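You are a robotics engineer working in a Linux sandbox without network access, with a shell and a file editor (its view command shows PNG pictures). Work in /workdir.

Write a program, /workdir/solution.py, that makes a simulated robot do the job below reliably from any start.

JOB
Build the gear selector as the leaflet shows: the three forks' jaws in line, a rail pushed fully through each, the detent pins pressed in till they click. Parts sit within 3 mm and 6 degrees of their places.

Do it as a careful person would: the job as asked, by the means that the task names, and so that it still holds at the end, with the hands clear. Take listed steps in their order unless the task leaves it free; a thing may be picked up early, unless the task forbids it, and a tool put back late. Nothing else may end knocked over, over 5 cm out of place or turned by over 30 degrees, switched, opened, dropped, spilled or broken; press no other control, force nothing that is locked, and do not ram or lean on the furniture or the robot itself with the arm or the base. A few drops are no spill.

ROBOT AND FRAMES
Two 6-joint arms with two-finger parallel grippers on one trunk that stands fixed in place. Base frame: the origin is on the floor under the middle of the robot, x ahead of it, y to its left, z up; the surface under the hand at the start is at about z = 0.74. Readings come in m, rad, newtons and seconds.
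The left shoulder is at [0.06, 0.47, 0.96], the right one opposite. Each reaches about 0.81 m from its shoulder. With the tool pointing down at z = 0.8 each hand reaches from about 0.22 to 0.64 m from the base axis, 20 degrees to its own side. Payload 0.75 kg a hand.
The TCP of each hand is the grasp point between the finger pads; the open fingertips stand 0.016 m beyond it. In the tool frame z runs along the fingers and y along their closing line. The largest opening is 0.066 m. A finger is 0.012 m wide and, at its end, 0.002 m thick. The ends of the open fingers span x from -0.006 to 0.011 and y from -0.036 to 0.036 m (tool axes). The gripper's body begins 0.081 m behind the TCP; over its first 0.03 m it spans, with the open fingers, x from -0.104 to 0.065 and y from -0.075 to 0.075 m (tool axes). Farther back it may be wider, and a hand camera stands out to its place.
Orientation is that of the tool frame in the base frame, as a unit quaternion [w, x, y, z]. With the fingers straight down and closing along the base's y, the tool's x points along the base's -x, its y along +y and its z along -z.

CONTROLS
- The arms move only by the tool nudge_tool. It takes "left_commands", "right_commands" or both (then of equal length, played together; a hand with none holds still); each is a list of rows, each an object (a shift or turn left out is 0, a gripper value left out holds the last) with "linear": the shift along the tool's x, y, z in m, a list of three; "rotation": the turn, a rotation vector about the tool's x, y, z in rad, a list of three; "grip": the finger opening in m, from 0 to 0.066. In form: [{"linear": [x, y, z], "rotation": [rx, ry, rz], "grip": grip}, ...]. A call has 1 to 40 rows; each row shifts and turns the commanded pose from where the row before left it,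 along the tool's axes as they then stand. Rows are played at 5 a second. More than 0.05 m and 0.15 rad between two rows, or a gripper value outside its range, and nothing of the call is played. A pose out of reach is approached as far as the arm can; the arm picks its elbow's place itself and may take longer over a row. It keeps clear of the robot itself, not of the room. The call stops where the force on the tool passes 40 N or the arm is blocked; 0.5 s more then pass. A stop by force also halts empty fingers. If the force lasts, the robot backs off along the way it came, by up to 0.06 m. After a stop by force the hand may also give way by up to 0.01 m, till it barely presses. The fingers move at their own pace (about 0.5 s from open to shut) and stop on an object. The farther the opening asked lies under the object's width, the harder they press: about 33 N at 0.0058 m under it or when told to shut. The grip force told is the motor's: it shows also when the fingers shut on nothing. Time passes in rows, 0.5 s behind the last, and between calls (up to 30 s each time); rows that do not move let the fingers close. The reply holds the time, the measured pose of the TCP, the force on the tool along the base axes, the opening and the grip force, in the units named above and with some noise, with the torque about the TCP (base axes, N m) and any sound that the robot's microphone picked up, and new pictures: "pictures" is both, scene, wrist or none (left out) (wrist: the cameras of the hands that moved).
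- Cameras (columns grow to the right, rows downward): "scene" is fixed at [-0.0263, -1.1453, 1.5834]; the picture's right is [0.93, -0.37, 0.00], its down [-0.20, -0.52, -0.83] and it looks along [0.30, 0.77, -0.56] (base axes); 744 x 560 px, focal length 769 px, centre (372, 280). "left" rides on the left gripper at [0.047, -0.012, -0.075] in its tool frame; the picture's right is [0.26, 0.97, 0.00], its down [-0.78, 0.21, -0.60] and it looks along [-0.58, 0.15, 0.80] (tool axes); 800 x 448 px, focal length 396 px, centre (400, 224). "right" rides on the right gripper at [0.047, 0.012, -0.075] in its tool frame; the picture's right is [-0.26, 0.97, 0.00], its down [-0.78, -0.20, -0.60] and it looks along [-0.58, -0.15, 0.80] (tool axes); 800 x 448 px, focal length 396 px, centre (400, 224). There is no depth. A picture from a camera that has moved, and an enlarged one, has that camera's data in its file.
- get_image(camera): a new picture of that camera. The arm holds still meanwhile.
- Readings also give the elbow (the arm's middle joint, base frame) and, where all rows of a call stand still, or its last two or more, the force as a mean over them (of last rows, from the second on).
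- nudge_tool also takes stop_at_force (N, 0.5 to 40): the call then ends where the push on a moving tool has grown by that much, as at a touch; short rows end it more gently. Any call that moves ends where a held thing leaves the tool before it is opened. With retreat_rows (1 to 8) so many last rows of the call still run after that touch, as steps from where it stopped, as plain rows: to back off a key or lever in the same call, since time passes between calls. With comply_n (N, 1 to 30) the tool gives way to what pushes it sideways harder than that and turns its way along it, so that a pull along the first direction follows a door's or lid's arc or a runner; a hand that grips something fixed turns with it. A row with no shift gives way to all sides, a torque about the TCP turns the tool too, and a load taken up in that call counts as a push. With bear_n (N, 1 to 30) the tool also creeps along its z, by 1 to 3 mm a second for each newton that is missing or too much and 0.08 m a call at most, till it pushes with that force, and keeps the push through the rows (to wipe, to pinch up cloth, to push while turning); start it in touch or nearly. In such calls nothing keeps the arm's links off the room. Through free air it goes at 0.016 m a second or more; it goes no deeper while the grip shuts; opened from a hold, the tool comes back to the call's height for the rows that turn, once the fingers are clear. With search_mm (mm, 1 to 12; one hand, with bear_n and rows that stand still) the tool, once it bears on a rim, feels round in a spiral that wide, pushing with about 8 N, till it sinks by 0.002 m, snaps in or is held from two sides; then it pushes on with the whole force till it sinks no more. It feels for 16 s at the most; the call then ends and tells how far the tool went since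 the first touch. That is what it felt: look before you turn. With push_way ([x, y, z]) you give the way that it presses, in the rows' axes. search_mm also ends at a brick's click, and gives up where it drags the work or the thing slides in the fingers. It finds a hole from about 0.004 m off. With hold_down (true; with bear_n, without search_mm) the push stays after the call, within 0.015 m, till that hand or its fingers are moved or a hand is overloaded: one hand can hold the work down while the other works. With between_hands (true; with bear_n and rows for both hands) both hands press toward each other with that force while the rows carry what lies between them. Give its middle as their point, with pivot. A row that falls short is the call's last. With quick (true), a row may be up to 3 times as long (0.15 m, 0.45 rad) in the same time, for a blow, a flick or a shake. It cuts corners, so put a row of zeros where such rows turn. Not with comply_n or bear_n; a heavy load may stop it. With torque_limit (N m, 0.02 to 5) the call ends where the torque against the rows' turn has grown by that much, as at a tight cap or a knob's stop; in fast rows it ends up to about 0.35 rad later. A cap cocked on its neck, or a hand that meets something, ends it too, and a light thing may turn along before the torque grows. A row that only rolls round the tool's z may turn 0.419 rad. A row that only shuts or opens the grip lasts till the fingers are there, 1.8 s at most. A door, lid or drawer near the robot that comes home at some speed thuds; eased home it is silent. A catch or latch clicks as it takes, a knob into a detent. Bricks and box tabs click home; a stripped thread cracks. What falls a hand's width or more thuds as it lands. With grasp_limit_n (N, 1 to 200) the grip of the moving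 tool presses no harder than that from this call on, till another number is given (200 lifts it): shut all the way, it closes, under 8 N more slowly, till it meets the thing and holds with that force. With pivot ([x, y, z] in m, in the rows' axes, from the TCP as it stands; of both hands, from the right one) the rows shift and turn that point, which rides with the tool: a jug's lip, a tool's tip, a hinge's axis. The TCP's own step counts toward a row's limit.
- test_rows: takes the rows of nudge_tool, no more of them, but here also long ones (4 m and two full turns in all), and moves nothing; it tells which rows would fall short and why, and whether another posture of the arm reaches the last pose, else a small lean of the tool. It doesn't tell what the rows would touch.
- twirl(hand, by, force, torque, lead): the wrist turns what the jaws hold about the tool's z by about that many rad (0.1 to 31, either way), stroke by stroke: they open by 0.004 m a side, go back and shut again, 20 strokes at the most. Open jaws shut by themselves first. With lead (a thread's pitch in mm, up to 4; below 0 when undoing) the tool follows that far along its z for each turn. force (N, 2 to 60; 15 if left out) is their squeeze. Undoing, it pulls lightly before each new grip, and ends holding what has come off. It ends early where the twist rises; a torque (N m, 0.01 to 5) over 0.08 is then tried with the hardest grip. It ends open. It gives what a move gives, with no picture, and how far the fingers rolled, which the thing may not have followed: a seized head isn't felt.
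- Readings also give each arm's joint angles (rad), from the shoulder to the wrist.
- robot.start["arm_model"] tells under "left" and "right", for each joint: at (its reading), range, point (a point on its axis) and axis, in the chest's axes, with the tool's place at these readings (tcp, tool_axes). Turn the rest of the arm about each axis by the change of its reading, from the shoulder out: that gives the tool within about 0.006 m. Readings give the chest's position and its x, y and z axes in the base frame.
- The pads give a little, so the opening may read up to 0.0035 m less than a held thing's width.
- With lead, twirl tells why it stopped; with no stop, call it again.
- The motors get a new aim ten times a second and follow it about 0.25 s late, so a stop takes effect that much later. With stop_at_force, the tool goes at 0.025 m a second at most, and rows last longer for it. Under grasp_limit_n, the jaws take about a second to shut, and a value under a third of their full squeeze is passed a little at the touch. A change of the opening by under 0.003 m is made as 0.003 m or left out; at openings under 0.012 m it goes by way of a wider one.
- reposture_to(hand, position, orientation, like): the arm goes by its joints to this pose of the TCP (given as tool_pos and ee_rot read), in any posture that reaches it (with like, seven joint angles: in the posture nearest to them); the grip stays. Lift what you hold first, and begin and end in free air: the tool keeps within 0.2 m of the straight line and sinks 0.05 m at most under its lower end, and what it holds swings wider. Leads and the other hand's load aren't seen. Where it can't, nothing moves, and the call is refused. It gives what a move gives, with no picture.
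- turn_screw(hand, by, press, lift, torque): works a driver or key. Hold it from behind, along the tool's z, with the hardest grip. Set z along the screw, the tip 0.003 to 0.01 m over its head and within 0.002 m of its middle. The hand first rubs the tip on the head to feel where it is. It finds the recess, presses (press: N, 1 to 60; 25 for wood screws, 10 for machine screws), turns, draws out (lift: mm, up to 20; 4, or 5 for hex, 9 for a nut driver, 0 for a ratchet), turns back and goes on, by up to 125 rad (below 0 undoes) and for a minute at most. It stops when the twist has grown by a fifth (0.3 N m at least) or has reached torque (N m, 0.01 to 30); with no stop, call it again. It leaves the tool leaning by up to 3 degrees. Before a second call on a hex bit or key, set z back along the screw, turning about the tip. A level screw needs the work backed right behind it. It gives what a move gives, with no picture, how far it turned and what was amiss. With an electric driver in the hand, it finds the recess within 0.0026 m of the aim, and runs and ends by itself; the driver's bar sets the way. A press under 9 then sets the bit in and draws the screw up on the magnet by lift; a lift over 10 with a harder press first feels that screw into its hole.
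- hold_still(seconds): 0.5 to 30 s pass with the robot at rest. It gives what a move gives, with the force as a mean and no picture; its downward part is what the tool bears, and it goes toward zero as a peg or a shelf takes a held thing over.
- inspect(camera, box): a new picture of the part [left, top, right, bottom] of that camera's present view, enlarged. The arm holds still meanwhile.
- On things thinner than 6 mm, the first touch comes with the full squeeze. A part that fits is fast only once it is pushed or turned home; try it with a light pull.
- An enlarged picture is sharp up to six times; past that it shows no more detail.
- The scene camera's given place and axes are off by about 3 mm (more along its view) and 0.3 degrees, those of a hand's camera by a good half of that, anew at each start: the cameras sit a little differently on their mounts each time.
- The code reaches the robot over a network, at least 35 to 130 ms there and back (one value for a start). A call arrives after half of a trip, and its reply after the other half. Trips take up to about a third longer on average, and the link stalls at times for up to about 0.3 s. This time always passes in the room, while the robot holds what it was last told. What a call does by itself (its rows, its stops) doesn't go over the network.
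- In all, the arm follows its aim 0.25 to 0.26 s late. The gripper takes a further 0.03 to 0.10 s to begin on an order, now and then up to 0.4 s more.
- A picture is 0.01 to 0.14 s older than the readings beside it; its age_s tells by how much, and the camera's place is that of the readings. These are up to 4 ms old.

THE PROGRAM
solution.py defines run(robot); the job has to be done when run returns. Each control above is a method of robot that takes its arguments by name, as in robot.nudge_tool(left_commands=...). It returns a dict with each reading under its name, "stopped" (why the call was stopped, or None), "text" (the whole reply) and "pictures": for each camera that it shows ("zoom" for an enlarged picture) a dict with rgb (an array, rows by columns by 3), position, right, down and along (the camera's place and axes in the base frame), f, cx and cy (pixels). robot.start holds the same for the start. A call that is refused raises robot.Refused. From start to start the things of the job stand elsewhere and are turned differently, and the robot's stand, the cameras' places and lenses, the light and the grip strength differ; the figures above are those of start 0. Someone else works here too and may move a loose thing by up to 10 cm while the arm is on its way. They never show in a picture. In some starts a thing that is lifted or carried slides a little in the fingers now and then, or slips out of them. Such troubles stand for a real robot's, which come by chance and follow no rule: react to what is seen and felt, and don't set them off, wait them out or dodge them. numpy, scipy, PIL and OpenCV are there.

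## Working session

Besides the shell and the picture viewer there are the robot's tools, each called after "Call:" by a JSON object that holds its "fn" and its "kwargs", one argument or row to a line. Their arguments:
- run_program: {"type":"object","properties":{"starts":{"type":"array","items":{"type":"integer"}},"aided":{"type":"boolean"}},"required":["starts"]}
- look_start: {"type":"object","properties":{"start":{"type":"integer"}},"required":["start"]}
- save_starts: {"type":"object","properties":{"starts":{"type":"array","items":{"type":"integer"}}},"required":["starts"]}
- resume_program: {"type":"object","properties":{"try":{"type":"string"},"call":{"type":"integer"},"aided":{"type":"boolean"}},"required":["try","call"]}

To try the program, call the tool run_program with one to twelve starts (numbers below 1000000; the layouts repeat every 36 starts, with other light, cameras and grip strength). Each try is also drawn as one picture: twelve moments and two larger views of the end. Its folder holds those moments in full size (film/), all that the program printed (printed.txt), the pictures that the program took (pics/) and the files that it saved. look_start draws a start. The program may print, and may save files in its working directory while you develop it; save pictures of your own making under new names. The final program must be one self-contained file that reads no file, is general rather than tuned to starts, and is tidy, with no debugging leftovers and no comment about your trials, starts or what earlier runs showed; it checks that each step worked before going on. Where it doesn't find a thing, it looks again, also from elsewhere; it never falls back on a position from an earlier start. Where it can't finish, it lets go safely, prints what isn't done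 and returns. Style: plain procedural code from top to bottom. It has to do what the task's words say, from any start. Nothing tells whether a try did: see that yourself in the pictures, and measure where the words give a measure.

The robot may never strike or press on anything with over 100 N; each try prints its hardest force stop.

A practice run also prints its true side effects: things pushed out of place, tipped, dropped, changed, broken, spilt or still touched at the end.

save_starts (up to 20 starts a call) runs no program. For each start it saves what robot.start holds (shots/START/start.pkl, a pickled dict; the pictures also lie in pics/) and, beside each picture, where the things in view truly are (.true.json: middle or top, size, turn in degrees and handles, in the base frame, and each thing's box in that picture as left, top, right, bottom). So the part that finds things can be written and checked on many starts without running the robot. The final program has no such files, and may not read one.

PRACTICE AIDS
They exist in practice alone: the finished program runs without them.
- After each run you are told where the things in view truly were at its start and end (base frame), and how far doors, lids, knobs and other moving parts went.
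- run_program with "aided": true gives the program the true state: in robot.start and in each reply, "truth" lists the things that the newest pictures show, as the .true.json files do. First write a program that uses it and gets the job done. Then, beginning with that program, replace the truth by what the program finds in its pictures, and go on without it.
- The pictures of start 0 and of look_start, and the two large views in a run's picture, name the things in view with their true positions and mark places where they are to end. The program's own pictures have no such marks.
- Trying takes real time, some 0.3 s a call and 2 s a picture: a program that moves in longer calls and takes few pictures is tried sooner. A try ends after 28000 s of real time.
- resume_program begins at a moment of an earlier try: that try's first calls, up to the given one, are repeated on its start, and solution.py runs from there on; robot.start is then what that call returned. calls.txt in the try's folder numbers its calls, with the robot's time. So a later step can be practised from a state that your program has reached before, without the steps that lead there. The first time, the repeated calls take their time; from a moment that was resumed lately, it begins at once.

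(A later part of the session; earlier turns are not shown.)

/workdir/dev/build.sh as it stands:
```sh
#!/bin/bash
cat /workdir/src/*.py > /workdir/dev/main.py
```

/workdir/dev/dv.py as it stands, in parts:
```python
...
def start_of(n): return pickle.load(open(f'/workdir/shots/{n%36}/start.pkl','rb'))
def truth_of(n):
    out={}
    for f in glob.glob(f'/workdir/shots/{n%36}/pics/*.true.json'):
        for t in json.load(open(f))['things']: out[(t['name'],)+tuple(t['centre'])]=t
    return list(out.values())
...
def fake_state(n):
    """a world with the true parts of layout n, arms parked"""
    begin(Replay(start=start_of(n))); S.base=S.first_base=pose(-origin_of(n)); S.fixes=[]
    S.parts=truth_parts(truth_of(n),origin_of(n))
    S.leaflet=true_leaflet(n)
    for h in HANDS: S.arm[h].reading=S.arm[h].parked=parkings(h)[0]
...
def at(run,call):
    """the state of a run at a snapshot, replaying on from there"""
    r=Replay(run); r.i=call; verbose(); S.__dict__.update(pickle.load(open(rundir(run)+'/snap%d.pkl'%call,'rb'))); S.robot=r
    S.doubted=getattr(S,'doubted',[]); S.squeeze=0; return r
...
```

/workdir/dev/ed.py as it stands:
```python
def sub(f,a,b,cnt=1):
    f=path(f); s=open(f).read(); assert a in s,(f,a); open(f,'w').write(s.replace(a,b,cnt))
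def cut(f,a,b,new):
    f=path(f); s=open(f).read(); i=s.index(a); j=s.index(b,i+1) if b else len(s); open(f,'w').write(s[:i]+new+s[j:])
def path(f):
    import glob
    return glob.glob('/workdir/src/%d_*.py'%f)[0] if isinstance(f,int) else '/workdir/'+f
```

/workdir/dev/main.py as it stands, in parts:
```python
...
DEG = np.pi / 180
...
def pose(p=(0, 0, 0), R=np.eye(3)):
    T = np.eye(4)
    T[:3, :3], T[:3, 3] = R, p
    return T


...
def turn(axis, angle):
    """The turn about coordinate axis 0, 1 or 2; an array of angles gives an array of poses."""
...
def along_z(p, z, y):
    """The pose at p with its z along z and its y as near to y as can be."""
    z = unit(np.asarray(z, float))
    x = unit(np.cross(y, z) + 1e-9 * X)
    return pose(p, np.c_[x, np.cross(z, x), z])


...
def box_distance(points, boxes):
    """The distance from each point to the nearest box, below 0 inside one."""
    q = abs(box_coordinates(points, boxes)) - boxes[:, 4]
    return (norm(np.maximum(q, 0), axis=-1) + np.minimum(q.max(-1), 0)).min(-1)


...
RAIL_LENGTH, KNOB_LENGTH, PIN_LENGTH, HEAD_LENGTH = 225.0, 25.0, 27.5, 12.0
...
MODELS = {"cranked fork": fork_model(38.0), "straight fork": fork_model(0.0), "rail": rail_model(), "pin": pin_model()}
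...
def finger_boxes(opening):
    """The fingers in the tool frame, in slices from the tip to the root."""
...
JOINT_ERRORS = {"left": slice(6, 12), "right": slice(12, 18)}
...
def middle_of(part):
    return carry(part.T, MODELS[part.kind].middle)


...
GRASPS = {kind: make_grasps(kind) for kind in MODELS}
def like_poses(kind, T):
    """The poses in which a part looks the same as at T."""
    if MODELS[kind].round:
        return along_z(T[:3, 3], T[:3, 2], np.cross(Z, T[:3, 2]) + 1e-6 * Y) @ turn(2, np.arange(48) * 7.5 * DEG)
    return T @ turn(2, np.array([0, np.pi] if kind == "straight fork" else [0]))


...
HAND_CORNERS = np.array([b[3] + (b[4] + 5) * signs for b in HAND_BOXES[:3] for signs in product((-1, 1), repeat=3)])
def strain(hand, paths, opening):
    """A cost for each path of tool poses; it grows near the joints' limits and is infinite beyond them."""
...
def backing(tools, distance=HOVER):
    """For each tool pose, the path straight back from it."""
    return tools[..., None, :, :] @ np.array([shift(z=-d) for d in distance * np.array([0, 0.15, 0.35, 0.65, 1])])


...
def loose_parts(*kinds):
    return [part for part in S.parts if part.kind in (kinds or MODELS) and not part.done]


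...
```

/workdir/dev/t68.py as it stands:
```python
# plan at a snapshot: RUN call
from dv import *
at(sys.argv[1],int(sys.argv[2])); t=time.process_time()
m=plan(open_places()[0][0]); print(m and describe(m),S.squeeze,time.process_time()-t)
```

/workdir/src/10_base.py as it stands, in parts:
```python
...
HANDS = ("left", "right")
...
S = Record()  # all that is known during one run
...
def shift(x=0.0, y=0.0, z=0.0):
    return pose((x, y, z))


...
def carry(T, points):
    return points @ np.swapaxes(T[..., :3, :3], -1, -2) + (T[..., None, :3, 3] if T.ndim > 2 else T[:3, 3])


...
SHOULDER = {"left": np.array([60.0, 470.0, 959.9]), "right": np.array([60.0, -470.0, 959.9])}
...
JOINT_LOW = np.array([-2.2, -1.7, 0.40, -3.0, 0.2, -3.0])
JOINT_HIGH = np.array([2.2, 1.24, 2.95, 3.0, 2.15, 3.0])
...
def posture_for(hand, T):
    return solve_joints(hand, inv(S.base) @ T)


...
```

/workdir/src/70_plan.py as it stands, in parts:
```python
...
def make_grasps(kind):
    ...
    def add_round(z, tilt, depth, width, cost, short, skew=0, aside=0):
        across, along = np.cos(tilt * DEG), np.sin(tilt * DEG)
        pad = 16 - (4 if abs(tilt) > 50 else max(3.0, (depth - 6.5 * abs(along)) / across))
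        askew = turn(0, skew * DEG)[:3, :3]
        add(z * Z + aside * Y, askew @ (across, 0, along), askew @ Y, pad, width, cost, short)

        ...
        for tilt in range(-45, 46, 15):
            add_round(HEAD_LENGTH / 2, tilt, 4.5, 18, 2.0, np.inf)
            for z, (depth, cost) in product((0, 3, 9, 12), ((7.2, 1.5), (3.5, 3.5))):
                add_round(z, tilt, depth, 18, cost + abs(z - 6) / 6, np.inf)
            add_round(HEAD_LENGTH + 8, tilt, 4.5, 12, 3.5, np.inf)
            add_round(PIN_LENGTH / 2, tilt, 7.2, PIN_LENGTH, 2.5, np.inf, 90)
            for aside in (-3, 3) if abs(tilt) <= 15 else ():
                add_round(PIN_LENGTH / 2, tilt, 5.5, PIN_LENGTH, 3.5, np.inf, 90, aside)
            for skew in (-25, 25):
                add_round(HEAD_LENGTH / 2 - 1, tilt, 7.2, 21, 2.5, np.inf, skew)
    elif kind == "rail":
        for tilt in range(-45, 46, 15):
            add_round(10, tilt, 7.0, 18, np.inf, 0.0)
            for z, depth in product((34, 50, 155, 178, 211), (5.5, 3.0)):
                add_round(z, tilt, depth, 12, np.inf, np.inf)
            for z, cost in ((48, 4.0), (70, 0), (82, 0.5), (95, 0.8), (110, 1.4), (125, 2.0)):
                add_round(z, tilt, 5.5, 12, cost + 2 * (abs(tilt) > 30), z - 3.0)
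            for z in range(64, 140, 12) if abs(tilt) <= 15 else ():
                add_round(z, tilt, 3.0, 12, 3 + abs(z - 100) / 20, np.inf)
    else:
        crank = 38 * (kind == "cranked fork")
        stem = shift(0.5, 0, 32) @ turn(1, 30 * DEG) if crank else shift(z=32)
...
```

```bash
cd /workdir/dev; export OMP_NUM_THREADS=1 OPENBLAS_NUM_THREADS=1; sed -n 1,176p ../src/10_base.py | sed -n 85,176p; cat > t84.py <<'E'
from dv import *
at('038_start151',1427)
part=loose_parts('pin')[0]; print(carry(inv(S.base),middle_of(part)), SHOULDER)
for hand in HANDS:
  best=[]
  for k,g in enumerate(GRASPS['pin']):
    poses=like_poses('pin',part.T); tools=poses@g.T
    for j,T in enumerate(tools):
        if T[2,2]<-0.12:
            q=posture_for(hand,T)-S.errors[JOINT_ERRORS[hand]]; q2=posture_for(hand,shift(z=40)@T)-S.errors[JOINT_ERRORS[hand]]; q3=posture_for(hand,T@shift(z=-60))-S.errors[JOINT_ERRORS[hand]]
            sp=[np.nan_to_num(np.minimum(x-JOINT_LOW,JOINT_HIGH-x).min(),nan=-9) for x in(q,q2,q3)]
            tips=np.array([(x, side * (g.width / 2 + 3), 16) for x in (-3, 9.5) for side in (-1, 1)]); h=carry(T,np.r_[HAND_CORNERS,tips])[:,2].min()
            if h>0.3: best.append((min(sp),k,j,h,np.round(sp,2),q.round(2),T[:3,2].round(2)))
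  for b in sorted(best,key=lambda b:-b[0])[:8]: print(hand,*b)
print(JOINT_LOW,JOINT_HIGH)
E
python3 t84.py
```

```text
def carry_boxes(T, boxes):
    out = boxes.copy()
    out[:, :4] = boxes[:, :4] @ T[:3, :3].T
    out[:, 3] += T[:3, 3]
    return out


def box_coordinates(points, boxes):
    axes = boxes[:, :3].reshape(-1, 3)
    middles = (axes * np.repeat(boxes[:, 3], 3, axis=0)).sum(1)
    return (points @ axes.T - middles).reshape(points.shape[:-1] + (len(boxes), 3))


def box_distance(points, boxes):
    """The distance from each point to the nearest box, below 0 inside one."""
    q = abs(box_coordinates(points, boxes)) - boxes[:, 4]
    return (norm(np.maximum(q, 0), axis=-1) + np.minimum(q.max(-1), 0)).min(-1)


def hidden(points, eye, boxes):
    """Which points a box hides from the eye."""
    if not len(boxes) or not len(points):
        return np.zeros(len(points), bool)
    start = box_coordinates(points, boxes)
    way = box_coordinates(eye, boxes) - start + 1e-9
    middle, half = -start / way, boxes[:, 4] / abs(way)
    enter, leave = (middle - half).max(2), (middle + half).min(2)
    return ((enter < leave) & (leave > 0) & (enter < 1)).any(1)


# -------------------------------------------------------------------------------------------------- arms

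BENCH_HEIGHT = 740.0
SHOULDER = {"left": np.array([60.0, 470.0, 959.9]), "right": np.array([60.0, -470.0, 959.9])}
JOINT_SIGN = {"left": np.array([-1, 1, 1, -1, 1, -1]), "right": np.ones(6)}
JOINT_INDEX = [0, 1, 3, 4, 5, 6]
UPPER_ARM, FOREARM, HAND_LENGTH, ELBOW_BEND = 305.9, 300.1, 199.7, 0.1959
JOINT_LOW = np.array([-2.2, -1.7, 0.40, -3.0, 0.2, -3.0])
JOINT_HIGH = np.array([2.2, 1.24, 2.95, 3.0, 2.15, 3.0])


def links(hand, q):
    """Base-frame poses of the turret, upper arm, forearm, wrist and tool; q may hold many postures."""
    turret = pose(SHOULDER[hand]) @ turn(2, q[..., 0])
    upper = turret @ turn(1, q[..., 1] + ELBOW_BEND)
    fore = upper @ shift(z=UPPER_ARM) @ turn(1, q[..., 2] - ELBOW_BEND)
    wrist = fore @ shift(z=FOREARM) @ turn(2, q[..., 3])
    tool = wrist @ turn(1, q[..., 4]) @ turn(2, q[..., 5]) @ shift(z=HAND_LENGTH)
    return turret, upper, fore, wrist, tool


def joint_twists(frames):
    """Each joint's axis as a column: the twist that a unit turn of it gives to the rest of the arm."""
    turret, upper, fore, wrist, tool = frames
    axes = np.array([turret[:3, 2], upper[:3, 1], fore[:3, 1], wrist[:3, 2], wrist[:3, 1], tool[:3, 2]])
    points = np.array([T[:3, 3] for T in (turret, upper, fore, wrist, wrist, wrist)])
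    return np.c_[np.cross(points, axes), axes].T


def solve_joints(hand, T):
    """The posture for one or many base-frame tool poses; past full stretch the elbow comes out straight."""
    w = T[..., :3, 3] - HAND_LENGTH * T[..., :3, 2] - SHOULDER[hand]
    waist = np.arctan2(w[..., 1], w[..., 0])
    cosine = ((w * w).sum(-1) - UPPER_ARM ** 2 - FOREARM ** 2) / (2 * UPPER_ARM * FOREARM)
    bend = np.arccos(np.clip(cosine, -1, 1))
    lean = (np.arctan2(norm(w[..., :2], axis=-1), w[..., 2])
            - np.arctan2(FOREARM * np.sin(bend), UPPER_ARM + FOREARM * np.cos(bend)))
    M = turn(1, -lean - bend) @ turn(2, -waist) @ T
    return np.stack([waist, lean - ELBOW_BEND, bend + ELBOW_BEND, np.arctan2(M[..., 1, 2], M[..., 0, 2]),
                     np.arccos(np.clip(M[..., 2, 2], -1, 1)), np.arctan2(M[..., 2, 1], -M[..., 2, 0])], -1)


def tool_pose(hand, q=None):
    """The tool's true world pose, at the true posture q or as the arm stands."""
    return S.base @ links(hand, posture(hand) if q is None else q)[-1]


def posture(hand):
    return S.arm[hand].reading + S.errors[JOINT_ERRORS[hand]]


def posture_for(hand, T):
    return solve_joints(hand, inv(S.base) @ T)


def in_range(hand, q):
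    reading = q - S.errors[JOINT_ERRORS[hand]]
    return ((reading > JOINT_LOW + 0.06) & (reading < JOINT_HIGH - 0.06)).all(-1)


[607.64  50.16 746.57] {'left': array([ 60. , 470. , 959.9]), 'right': array([  60. , -470. ,  959.9])}
left 0.04119121720965935 40 0 1.7200295742861744 [0.04 0.13 0.25] [-0.82  1.2   0.77  0.81  0.88  1.77] [ 0.7   0.06 -0.72]
left 0.035387210469350894 41 0 1.3709293952869466 [0.04 0.12 0.25] [-0.81  1.2   0.74  0.8   0.89 -1.34] [ 0.7   0.06 -0.72]
left 0.010802554939609577 38 0 1.6198915035009982 [0.01 0.1  0.23] [-0.8   1.23  0.7   0.79  0.89  1.81] [ 0.7   0.06 -0.72]
left 0.007685673013703154 36 0 1.1314043279162433 [0.01 0.1  0.23] [-0.8   1.23  0.7   0.79  0.89  1.82] [ 0.7   0.06 -0.72]
left 0.0034153400332905814 60 1 0.8871258734439387 [0.   0.08 0.25] [-0.72  1.24  0.57  0.33  0.96  2.14] [ 0.5  -0.07 -0.86]
left 0.00287878164791322 39 0 1.2707913245017721 [0.   0.09 0.23] [-0.8   1.24  0.67  0.77  0.9  -1.3 ] [ 0.7   0.06 -0.72]
left -0.00038744839347892857 37 0 0.7823041489170173 [-0.    0.09  0.22] [-0.8   1.24  0.67  0.77  0.91 -1.3 ] [ 0.7   0.06 -0.72]
left -0.0017716062769126406 34 0 1.5823397282208536 [-0.    0.09  0.22] [-0.8   1.24  0.68  0.78  0.9   1.83] [ 0.7   0.06 -0.72]
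right -0.2008456340555754 2 0 0.9687373375046242 [-0.2 -0.2 -0.2] [ 0.85  1.41  0.2  -0.33  1.16 -2.19] [ 0.49  0.04 -0.87]
right -0.2008456340555754 3 0 0.7241770459381591 [-0.2 -0.2 -0.2] [ 0.84  1.41  0.2  -0.33  1.16  0.94] [ 0.49  0.04 -0.87]
right -0.2008456340555754 4 0 0.8656989861816733 [-0.2 -0.2 -0.2] [ 0.8   1.38  0.2  -0.12  1.36 -2.31] [ 0.25  0.02 -0.97]
right -0.2008456340555754 5 0 0.7423449619752169 [-0.2 -0.2 -0.2] [ 0.79  1.38  0.2  -0.11  1.36  0.83] [ 0.25  0.02 -0.97]
right -0.2008456340555754 6 0 0.6008991779462249 [-0.2 -0.2 -0.2] [ 0.75  1.37  0.2   0.06  1.56 -2.37] [-0.01 -0.   -1.  ]
right -0.2008456340555754 7 0 0.6071578196586032 [-0.2 -0.2 -0.2] [0.75 1.38 0.2  0.06 1.56 0.76] [-0.01 -0.   -1.  ]
right -0.2008456340555754 8 0 0.6221777543353078 [-0.2 -0.2 -0.2] [ 0.71  1.38  0.2   0.22  1.76 -2.4 ] [-0.27 -0.02 -0.96]
right -0.2008456340555754 9 0 0.7576225216522339 [-0.2 -0.2 -0.2] [0.7  1.38 0.2  0.22 1.76 0.73] [-0.27 -0.02 -0.96]
[-2.2 -1.7  0.4 -3.   0.2 -3. ] [2.2  1.24 2.95 3.   2.15 3.  ]
```

```bash
cd /workdir/dev; export OMP_NUM_THREADS=1 OPENBLAS_NUM_THREADS=1; python3 - <<'E'
from dv import *
m=start_of(0)['arm_model']; print([(j['range']) for j in m['left']['joints']] if 'joints' in m['left'] else m['left'])
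for k,g in enumerate(GRASPS['pin']):
    if g.width==21: print(k,g.T[:3,2].round(2),g.T[:3,1].round(2))
print(len(GRASPS['pin']))
# distance of each loose part from the nearer shoulder
for n in range(36):
    out=[]
    for t in truth_of(n):
        if t['name'] in('detent pin','straight fork','shift rail'):
            c=np.array(t['centre'][:2])*1e3; d=min(norm(c-SHOULDER[h][:2]) for h in HANDS)
            if d>640: out.append('%s %d'%(t['name'][-4:],d))
    if out: print(n,out)
E
```

```text
{'at': [1.08402, 0.4866, 0.0, 0.92084, 0.00192, 1.74865, 1.08158], 'range': [[-3.05433, 3.05433], [-1.81514, 1.22173], [0.0, 0.0], [0.03491, 3.10669], [-3.05433, 3.05433], [-1.8326, 2.19911], [-3.05433, 3.05433]], 'point': [[0.06, 0.47, -0.0481], [0.06, 0.47, 0.0], [0.06, 0.47, 0.0], [0.1503, 0.2995, 0.2373], [0.2426, 0.1251, 0.2699], [0.2887, 0.0379, 0.2861], [0.2879, 0.0392, 0.1814]], 'axis': [[0.0, 0.0, -1.0], [0.8838, 0.4678, 0.0], [0.0, 0.0, 0.0], [0.8838, 0.4678, 0.0], [-0.4616, 0.872, -0.1626], [0.8839, 0.4676, -0.0018], [0.0084, -0.012, 0.9999]], 'slides': [False, False, False, False, False, False, False], 'tcp': [0.2871, 0.0403, 0.0864], 'tool_axes': [[-1.0, 0.0018, 0.0076], [0.0019, 0.9999, 0.012], [-0.0076, 0.012, -0.9999]]}
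64 [ 0.87 -0.21 -0.45] [ 0.   -0.91  0.42]
65 [ 0.87  0.21 -0.45] [ 0.   -0.91 -0.42]
90 [ 0.97 -0.11 -0.23] [ 0.   -0.91  0.42]
91 [ 0.97  0.11 -0.23] [ 0.   -0.91 -0.42]
116 [1. 0. 0.] [ 0.    0.91 -0.42]
117 [1. 0. 0.] [ 0.   -0.91  0.42]
118 [1. 0. 0.] [0.   0.91 0.42]
119 [1. 0. 0.] [ 0.   -0.91 -0.42]
144 [0.97 0.11 0.23] [ 0.    0.91 -0.42]
145 [0.97 0.11 0.23] [-0.   -0.91  0.42]
146 [ 0.97 -0.11  0.23] [0.   0.91 0.42]
147 [ 0.97 -0.11  0.23] [ 0.   -0.91 -0.42]
168 [0.87 0.21 0.45] [ 0.    0.91 -0.42]
169 [0.87 0.21 0.45] [ 0.   -0.91  0.42]
170 [ 0.87 -0.21  0.45] [0.   0.91 0.42]
171 [ 0.87 -0.21  0.45] [ 0.   -0.91 -0.42]
192 [0.71 0.3  0.64] [-0.    0.91 -0.42]
193 [0.71 0.3  0.64] [ 0.   -0.91  0.42]
194 [ 0.71 -0.3   0.64] [0.   0.91 0.42]
195 [ 0.71 -0.3   0.64] [ 0.   -0.91 -0.42]
196
3 ['fork 648']
4 ['rail 687', ' pin 654']
5 ['rail 654']
6 ['fork 697']
7 [' pin 679']
8 ['fork 657']
9 [' pin 674']
11 [' pin 689']
14 [' pin 672']
15 ['rail 663']
18 [' pin 678']
23 ['rail 650']
25 ['fork 689']
26 ['rail 653']
27 [' pin 672']
28 ['fork 656', 'rail 650']
29 ['fork 760']
30 ['fork 714', 'rail 669', ' pin 663']
31 ['fork 714', ' pin 684']
33 ['fork 659']
35 ['rail 673', ' pin 648']
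```

```bash
cd /workdir/dev; export OMP_NUM_THREADS=1 OPENBLAS_NUM_THREADS=1; cat > t85.py <<'E'
# greatest reach by heading for a lying pin / rail / standing fork
from dv import *
fake_state(0)
def reach(kind,T0,z):
    lo,hi=600,800
    for _ in range(6):
        r=(lo+hi)/2; c=carry(S.base,SHOULDER['left']*(1,1,0)+(r,0,740)); T=pose(c)@T0; ok=False
        poses=like_poses(kind,T)
        for g in GRASPS[kind]:
            if g.cost==np.inf and kind!='rail': continue
            tools=poses@g.T; loaded=np.array([shift(z=s) for s in (0,20,40)])@tools[:,None]
            if (strain('left',loaded,g.width)+strain('left',backing(tools),g.width+5)).min()<np.inf: ok=True; break
        lo,hi=(r,hi) if ok else (lo,r)
    return int(lo)
for z in (8,9):
    print('pin z',z,[reach('pin',turn(2,a*DEG)@along_z(z*Z,X,Y)@shift(z=-10),z) for a in range(0,181,10)])
if len(sys.argv)>1:
    print('fork',[reach('straight fork',turn(2,a*DEG),0) for a in range(0,91,15)])
    print('rail',[reach('rail',turn(2,a*DEG)@along_z(9*Z,(1,0,-0.0145),Y)@shift(z=-112),0) for a in range(0,181,20)])
E
time python3 t85.py all
```

```text
pin z 8 [737, 734, 728, 728, 721, 712, 703, 718, 725, 725, 725, 725, 709, 687, 690, 709, 725, 734, 693]
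pin z 9 [737, 737, 731, 731, 725, 712, 703, 721, 725, 725, 725, 725, 709, 690, 706, 721, 731, 737, 737]
fork [771, 796, 765, 737, 768, 784, 743]
rail [793, 796, 762, 731, 721, 696, 712, 753, 796, 793]
real	0m11.870s
user	0m11.558s
sys	0m0.296s
```

```bash
cd /workdir; export OMP_NUM_THREADS=1 OPENBLAS_NUM_THREADS=1; PYTHONPATH=dev python3 -c "
from ed import *
sub(70,'''            for skew in (-25, 25):
                add_round(HEAD_LENGTH / 2 - 1, tilt, 7.2, 21, 2.5, np.inf, skew)
''','''            for skew in (-25, 25):
                add_round(HEAD_LENGTH / 2 - 1, tilt, 7.2, 21, 2.5, np.inf, skew)
        for tilt, side in product((-45, 45), (-1, 1)):
            add_round(HEAD_LENGTH / 2 + 1.5, tilt, 5.5, 21, 4.0, np.inf, 25 * side)
            add_round(PIN_LENGTH / 2 - 1, tilt, 5.5, PIN_LENGTH + 1, 4.0, np.inf, 90 + 12 * side)
')
" 2>&1 | tail -1; python3 - <<'E'
import sys; sys.path.insert(0,'/workdir/dev')
from ed import *
sub(70,'''            for skew in (-25, 25):
                add_round(HEAD_LENGTH / 2 - 1, tilt, 7.2, 21, 2.5, np.inf, skew)
''','''            for skew in (-25, 25):
                add_round(HEAD_LENGTH / 2 - 1, tilt, 7.2, 21, 2.5, np.inf, skew)
        for tilt, side in product((-45, 45), (-1, 1)):
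            add_round(HEAD_LENGTH / 2 + 1.5, tilt, 5.5, 21, 4.0, np.inf, 25 * side)
            add_round(PIN_LENGTH / 2 - 1, tilt, 5.5, PIN_LENGTH + 1, 4.0, np.inf, 90 + 12 * side)
''')
E
grep -n "for tilt, side in product((-45, 45)" src/70_plan.py; bash dev/build.sh; cd dev; python3 t85.py; python3 -c "
from dv import *
for k,g in enumerate(GRASPS['pin']):
    if k>=196: print(k,g.width,g.T[:3,2].round(2),g.T[:3,1].round(2))"; python3 t68.py 038_start151 1427
```

```text
SyntaxError: unterminated triple-quoted string literal (detected at line 11)
40:        for tilt, side in product((-45, 45), (-1, 1)):
pin z 8 [737, 734, 728, 728, 721, 712, 721, 721, 725, 725, 725, 725, 725, 709, 690, 709, 725, 734, 693]
pin z 9 [737, 737, 731, 731, 725, 721, 721, 725, 725, 725, 728, 728, 725, 709, 706, 721, 731, 737, 737]
196 28.5 [ 0.71  0.69 -0.15] [0.   0.21 0.98]
197 28.5 [ 0.71  0.69 -0.15] [ 0.   -0.21 -0.98]
198 28.5 [0.71 0.69 0.15] [ 0.   -0.21  0.98]
199 28.5 [0.71 0.69 0.15] [ 0.    0.21 -0.98]
200 21 [0.71 0.3  0.64] [-0.    0.91 -0.42]
201 21 [0.71 0.3  0.64] [ 0.   -0.91  0.42]
202 28.5 [ 0.71 -0.69  0.15] [0.   0.21 0.98]
203 28.5 [ 0.71 -0.69  0.15] [ 0.   -0.21 -0.98]
204 21 [ 0.71 -0.3   0.64] [0.   0.91 0.42]
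205 21 [ 0.71 -0.3   0.64] [ 0.   -0.91 -0.42]
206 28.5 [ 0.71 -0.69 -0.15] [ 0.   -0.21  0.98]
207 28.5 [ 0.71 -0.69 -0.15] [ 0.    0.21 -0.98]
pin l RELAY c9.5(2.0+0.6) w28 tilt 44/8 z13 0 5.074587144
```

```bash
cd /workdir; export OMP_NUM_THREADS=1 OPENBLAS_NUM_THREADS=1; grep -h -A40 "MOVE.* pin .* w2[178]" runs/03*/log.txt | grep "MOVE.* w2\|examined\|TROUBLE\| grip .* 0 ->" | grep -A2 "MOVE" | cut -c1-140; cd dev; python3 - <<'E'
from dv import *
for z,aside,skew,depth in product((5,6,7.5),(0,-2,2),(25,),(5.5,4.5)):
    tilt=-45; across, along = np.cos(tilt * DEG), np.sin(tilt * DEG); pad=16-max(3.0, (depth - 6.5 * abs(along)) / across); askew = turn(0, skew * DEG)[:3, :3]
    T=along_z(z*Z+aside*Y,askew@(across,0,along),askew@Y)@shift(-3,0,-pad)
    P=carry(inv(T), MODELS['pin'].edges[:, 0]); d=box_distance(P,finger_boxes(24.5)); print(z,aside,depth,pad,d.min().round(2),MODELS['pin'].edges[d.argmin(),0].round(1),P[d.argmin()].round(1))
E
```

```text
MOVE 1404 pin r RELAY c7.1(0.8+0.6) w27 tilt 30/0 cpu 78
 grip 1421 right 0 -> 26.4
 examined 1456 pin [-171.7    7.4    9.9] [-0.52  0.85 -0.01] short None 
MOVE 1497 pin l RELAY c14.9(8.5+1.0) w21 tilt 44/44 cpu 336
 grip 1513 left 0 -> 18.9
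 examined 1549 pin [-139.9  258.9    9.8] [-0.31 -0.95 -0.  ] short None 
MOVE 1362 pin l RELAY c12.7(5.5+0.6) w27 tilt 22/0 cpu 356
 grip 1380 left 0 -> 26.4
 examined 1412 pin [-138.1  122.8    9.3] [-0.53 -0.85 -0.01] short None 
MOVE 1383 pin l RELAY c6.9(0.7+0.6) w27 tilt 0/0 cpu 235
 grip 1398 left 0 -> 26.3
 examined 1430 pin [ 28.3 350.7  10.3] [-0.47 -0.88 -0.01] short None 
MOVE 1234 pin l RELAY c7.6(1.6+0.6) w27 tilt 45/0 cpu 328
 grip 1249 left 0 -> 26.4
 examined 1283 pin [-155.6  116.1    9.8] [-0.11 -0.96 -0.27] short None 
MOVE 1228 pin l RELAY c7.5(1.3+0.6) w27 tilt 7/7 cpu 268
 grip 1243 left 0 -> 26.6
 examined 1276 pin [-137.9  139.2    9.3] [-0.52 -0.85 -0.01] short None 
MOVE 1387 pin l RELAY c8.4(2.4+0.6) w21 tilt 14/15 cpu 291
 grip 1406 left 0 -> 19.4
 examined 1437 pin [ 39.5 334.4   9.4] [-0.05 -1.   -0.01] short None 
MOVE 1362 pin l RELAY c13.4(5.9+0.6) w27 tilt 7/0 z13 cpu 284
 grip 1377 left 0 -> 26.4
 examined 1403 pin [-142.5  140.7    9.8] [ 0.47  0.88 -0.  ] short None 
MOVE 1355 pin r RELAY c17.1(9.5+0.6) w27 tilt 37/0 z13 cpu 232
 grip 1370 right 0 -> 26.4
 examined 1397 pin [-142.2  -43.7    9.3] [-0.09 -1.    0.  ] short None 
MOVE 1204 pin l RELAY c9.5(2.5+0.6) w27 tilt 22/7 z13 cpu 171
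 grip 1220 left 0 -> 26.5
 examined 1249 pin [ 91.  325.9   9.7] [ 0.15 -0.99 -0.  ] short None 
MOVE 1352 pin l RELAY c10.1(2.4+0.8) w27 tilt 15/0 z13 cpu 213
 grip 1367 left 0 -> 26.4
 examined 1401 pin [-139.4 -126.     9.2] [-0.39 -0.92  0.  ] short None 
MOVE 1271 pin r RELAY c6.7(0.8+0.6) w27 tilt 22/0 z13 cpu 240
 grip 1285 right 0 -> 26.4
 examined 1317 pin [-153.3    7.9    9.9] [-0.17  0.98 -0.01] short None 
MOVE 1515 pin l RELAY c6.9(0.9+0.6) w27 tilt 30/7 z13 cpu 230
 grip 1530 left 0 -> 26.5
 examined 1562 pin [-138.   114.     9.6] [-0.25 -0.97 -0.01] short None 
MOVE 1307 pin l RELAY c7.3(1.0+0.6) w27 tilt 15/0 z13 cpu 213
TROUBLE in take_hold 1311 the pin isn't where it was
 examined 1339 pin [106.2 146.6   9.4] [-1.   -0.01  0.  ] short None 
--
MOVE 1472 pin r RELAY c6.3(0.4+0.6) w27 tilt 7/0 z13 cpu 268
 grip 1487 right 0 -> 26.4
 examined 1521 pin [ -23.  -231.5    9.2] [-0.28  0.96 -0.01] short None 
MOVE 1781 pin l RELAY c15.0(8.0+0.6) w27 tilt 22/0 z13 cpu 284
 grip 1795 left 0 -> 26.5
 examined 1829 pin [-153.5  122.3    9.5] [-0.26 -0.96 -0.01] short None 
MOVE 1362 pin r RELAY c16.2(9.3+0.6) w27 tilt 37/0 z13 cpu 226
 grip 1377 right 0 -> 26.6
 examined 1411 pin [ -29.4 -211.5    9.3] [-0.65  0.76 -0.01] short None 
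MOVE 1307 pin l RELAY c7.7(1.7+0.6) w27 tilt 45/7 z13 cpu 240
 grip 1322 left 0 -> 26.6
 examined 1352 pin [-140.   148.9    9.8] [-0.35 -0.94 -0.01] short None 
5 0 5.5 13.0 -0.86 [ 0.   6.  22.1] [-6.1 12.6  3.9]
5 0 4.5 13.0 -0.86 [ 0.   6.  22.1] [-6.1 12.6  3.9]
5 -2 5.5 13.0 -2.07 [ 0.   6.  21.1] [-4.9 14.1  5.1]
5 -2 4.5 13.0 -2.07 [ 0.   6.  21.1] [-4.9 14.1  5.1]
5 2 5.5 13.0 -0.15 [-0.6 -8.9  1. ] [  2.7 -11.6  11.9]
5 2 4.5 13.0 -0.15 [-0.6 -8.9  1. ] [  2.7 -11.6  11.9]
6 0 5.5 13.0 -0.89 [ 0.  6. 23.] [-6.1 12.6  3.9]
6 0 4.5 13.0 -0.89 [ 0.  6. 23.] [-6.1 12.6  3.9]
6 -2 5.5 13.0 -2.1 [ 0.   6.  22.1] [-4.9 14.   5.1]
6 -2 4.5 13.0 -2.1 [ 0.   6.  22.1] [-4.9 14.   5.1]
6 2 5.5 13.0 -0.58 [-0.6 -8.9  1. ] [  3.4 -12.   12.5]
6 2 4.5 13.0 -0.58 [-0.6 -8.9  1. ] [  3.4 -12.   12.5]
7.5 0 5.5 13.0 -0.5 [ 0.4  5.9 23.5] [-5.8 12.2  4.8]
7.5 0 4.5 13.0 -0.5 [ 0.4  5.9 23.5] [-5.8 12.2  4.8]
7.5 -2 5.5 13.0 -2.31 [ 0.4  5.9 23.5] [-5.2 14.   5.4]
7.5 -2 4.5 13.0 -2.31 [ 0.4  5.9 23.5] [-5.2 14.   5.4]
7.5 2 5.5 13.0 -1.21 [-0.6 -8.9  1. ] [  4.3 -12.6  13.5]
7.5 2 4.5 13.0 -1.21 [-0.6 -8.9  1. ] [  4.3 -12.6  13.5]
```

```bash
cd /workdir; export OMP_NUM_THREADS=1 OPENBLAS_NUM_THREADS=1; python3 - <<'E'
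import sys; sys.path.insert(0,'/workdir/dev')
from ed import *
sub(70,'add_round(HEAD_LENGTH / 2 + 1.5, tilt, 5.5, 21, 4.0, np.inf, 25 * side)','add_round(HEAD_LENGTH / 2, tilt, 5.5, 21, 4.0, np.inf, 21 * side, 0.7 * side)')
E
bash dev/build.sh; cd dev; python3 t85.py; python3 -c "
from dv import *
for k,g in enumerate(GRASPS['pin']):
    if k>=196 and g.width==21: print(k,g.width,g.T[:3,2].round(2),g.T[:3,1].round(2))"; python3 t68.py 038_start151 1427; cd ..; grep -B32 -A12 "TROUBLE" runs/038_start165/log.txt | grep -v "view call" | cut -c1-170
```

```text
pin z 8 [737, 734, 731, 728, 721, 712, 721, 721, 725, 725, 725, 725, 725, 709, 712, 718, 725, 734, 737]
pin z 9 [737, 737, 731, 731, 725, 712, 721, 725, 725, 725, 728, 728, 725, 712, 721, 721, 731, 737, 737]
196 21 [ 0.71 -0.25 -0.66] [ 0.    0.93 -0.36]
197 21 [ 0.71 -0.25 -0.66] [-0.   -0.93  0.36]
200 21 [ 0.71  0.25 -0.66] [0.   0.93 0.36]
201 21 [ 0.71  0.25 -0.66] [ 0.   -0.93 -0.36]
204 21 [0.71 0.25 0.66] [-0.    0.93 -0.36]
205 21 [0.71 0.25 0.66] [ 0.   -0.93  0.36]
208 21 [ 0.71 -0.25  0.66] [0.   0.93 0.36]
209 21 [ 0.71 -0.25  0.66] [ 0.   -0.93 -0.36]
pin l RELAY c9.5(2.0+0.6) w28 tilt 44/8 z13 0 5.5063142339999995
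  refit 1184 pin q 0.63 n 262 doubt 0.38 [ 0.  -0.1 -0.  -0.   0.1 -0. ] s0.56 r0.64 r0.65
  refit 1184 pin q 0.37 n 250 doubt 0.43 [-0.   0.7  4.6  0.8 -1.7  0. ] s0.24 r0.28 r0.54
  refit 1184 pin q 0.63 n 261 doubt 0.38 [ 0.  -0.1  0.  -0.1  0.1 -0. ] s0.57 r0.64 r0.64
  refit 1184 pin q 0.63 n 262 doubt 0.38 [ 0.  -0.1 -0.  -0.   0.1 -0. ] s0.56 r0.64 r0.64
  refit 1184 pin q 0.63 n 262 doubt 0.38 [ 0.  -0.1 -0.  -0.   0.1 -0. ] s0.56 r0.64 r0.65
 examined 1184 pin [37.8 70.2 68.3] [-0.   -0.01 -1.  ] short 6.255091333426023 [-0.1  0.3  6.3]
PRESS_PIN 1191
    step 1195 behind 0.0 left 24.1 side [-0.4  0.7  0. ] rot [-1. -6.  5.] F [1. 2. 2.] 
    step 1196 behind 0.0 left 21.7 side [-0.5  0.6  0. ] rot [-1. -5.  5.] F [1. 3. 4.] 
    step 1197 behind 0.0 left 17.6 side [-0.9  0.1  0. ] rot [-2. -5.  5.] F [1. 2. 4.] 
    step 1198 behind 0.0 left 15.2 side [-0.8  0.   0. ] rot [-3. -4.  5.] F [0. 1. 3.] 
    step 1199 behind 0.0 left 12.1 side [-0.3  0.2  0. ] rot [-3. -4.  4.] F [ 0. -0.  3.] 
    step 1200 behind 0.0 left 9.3 side [-0.   0.6  0. ] rot [-1. -5.  4.] F [1. 2. 2.] 
    step 1201 behind 0.0 left 6.0 side [ 0.3 -0.5  0. ] rot [-2. -5.  3.] F [1. 2. 3.] 
    step 1202 behind 0.0 left 2.0 side [ 0.  -0.4  0. ] rot [-3. -3.  3.] F [-0.  0.  2.] 
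    step 1203 behind 0.0 left 0.2 side [ 0.8 -0.   0. ] rot [-2. -5.  3.] F [0. 0. 2.] 
 crept 1203 press_pin left 0.2
    step 1204 behind 0.0 left 0.8 side [ 0.5 -0.2  0. ] rot [-4. -4.  3.] F [-1. -1.  3.] 
    step 1205 behind 0.0 left -0.5 side [0.9 0.2 0. ] rot [-2. -5.  3.] F [3. 3. 8.] 
    step 1206 behind 0.0 left -0.6 side [1. 0. 0.] rot [-2. -5.  3.] F [2. 2. 9.] 
    step 1207 behind 0.7 left -0.7 side [ 1.2 -0.   0. ] rot [-2. -6.  3.] F [2. 1. 9.] 
    step 1208 behind 1.3 left -0.8 side [1.6 0.  0. ] rot [-1. -7.  3.] F [ 2.  1. 11.] 
 crept 1208 press_pin left -0.8
    lean 1209 [39.8 73.  77.2] F [ 3.  2. 16.] lag [ -3. -17.  -7.  -8.  15.  -3.] q [ 921.  604. 1456.  -24. 1059. -649.]
    lean 1210 [39.8 72.8 76.8] F [-1. -1. 18.] lag [ -3. -26.  -6.  -8.  14.  -3.] q [ 921.  604. 1458.  -26. 1056. -649.]
    lean 1211 [39.7 72.7 76.4] F [-2. -2. 18.] lag [ -3. -36.  -7.  -9.  11.  -3.] q [ 921.  604. 1459.  -26. 1054. -649.]
    lean 1212 [39.8 72.7 76. ] F [ 2.  1. 23.] lag [ -3. -46.  -8. -10.   7.  -3.] q [ 921.  604. 1461.  -26. 1052. -649.]
    lean 1213 [39.8 72.7 75.6] F [ 0.  1. 24.] lag [ -3. -54.  -9.  -9.   7.  -2.] q [ 921.  604. 1461.  -26. 1051. -648.]
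  SOUND 1214 heard: snap
TROUBLE in lean_on 1215 the right arm was stopped: stopped in row 1 (right hand): the force on the tool passed its limit at 40 N (the readings are from after the stop); t
  bench pin q 0.18 n 56 was 0.59
  refit 1232 pin q 0.48 n 162 doubt 0.47 [-0.3  1.6 -0.5 -1.7 -1.5 -0. ] s0.16 r0.65
  refit 1232 pin q 0.63 n 145 doubt 0.46 [-0.1 -0.1  5.4 -0.7 -0.6  0. ] s0.49 r0.70
  refit 1232 pin q 0.63 n 145 doubt 0.46 [-0.1 -0.1  5.3 -0.8 -0.6  0. ] s0.49 r0.70
  refit 1232 pin q 0.57 n 146 doubt 0.50 [-0.2  0.1  4.7 -0.2  0.5 -0. ] s0.34 r0.69
  refit 1232 pin q 0.48 n 162 doubt 0.47 [-0.3  1.6 -0.5 -1.7 -1.3  0. ] s0.16 r0.65
  refit 1236 pin q 0.64 n 242 doubt 0.39 [ 0.   0.   0.   0.1 -0.   0. ] s0.49 r0.70 r0.66
  refit 1236 pin q 0.64 n 242 doubt 0.39 [ 0.   0.   0.   0.1  0.  -0. ] s0.49 r0.70 r0.66
```

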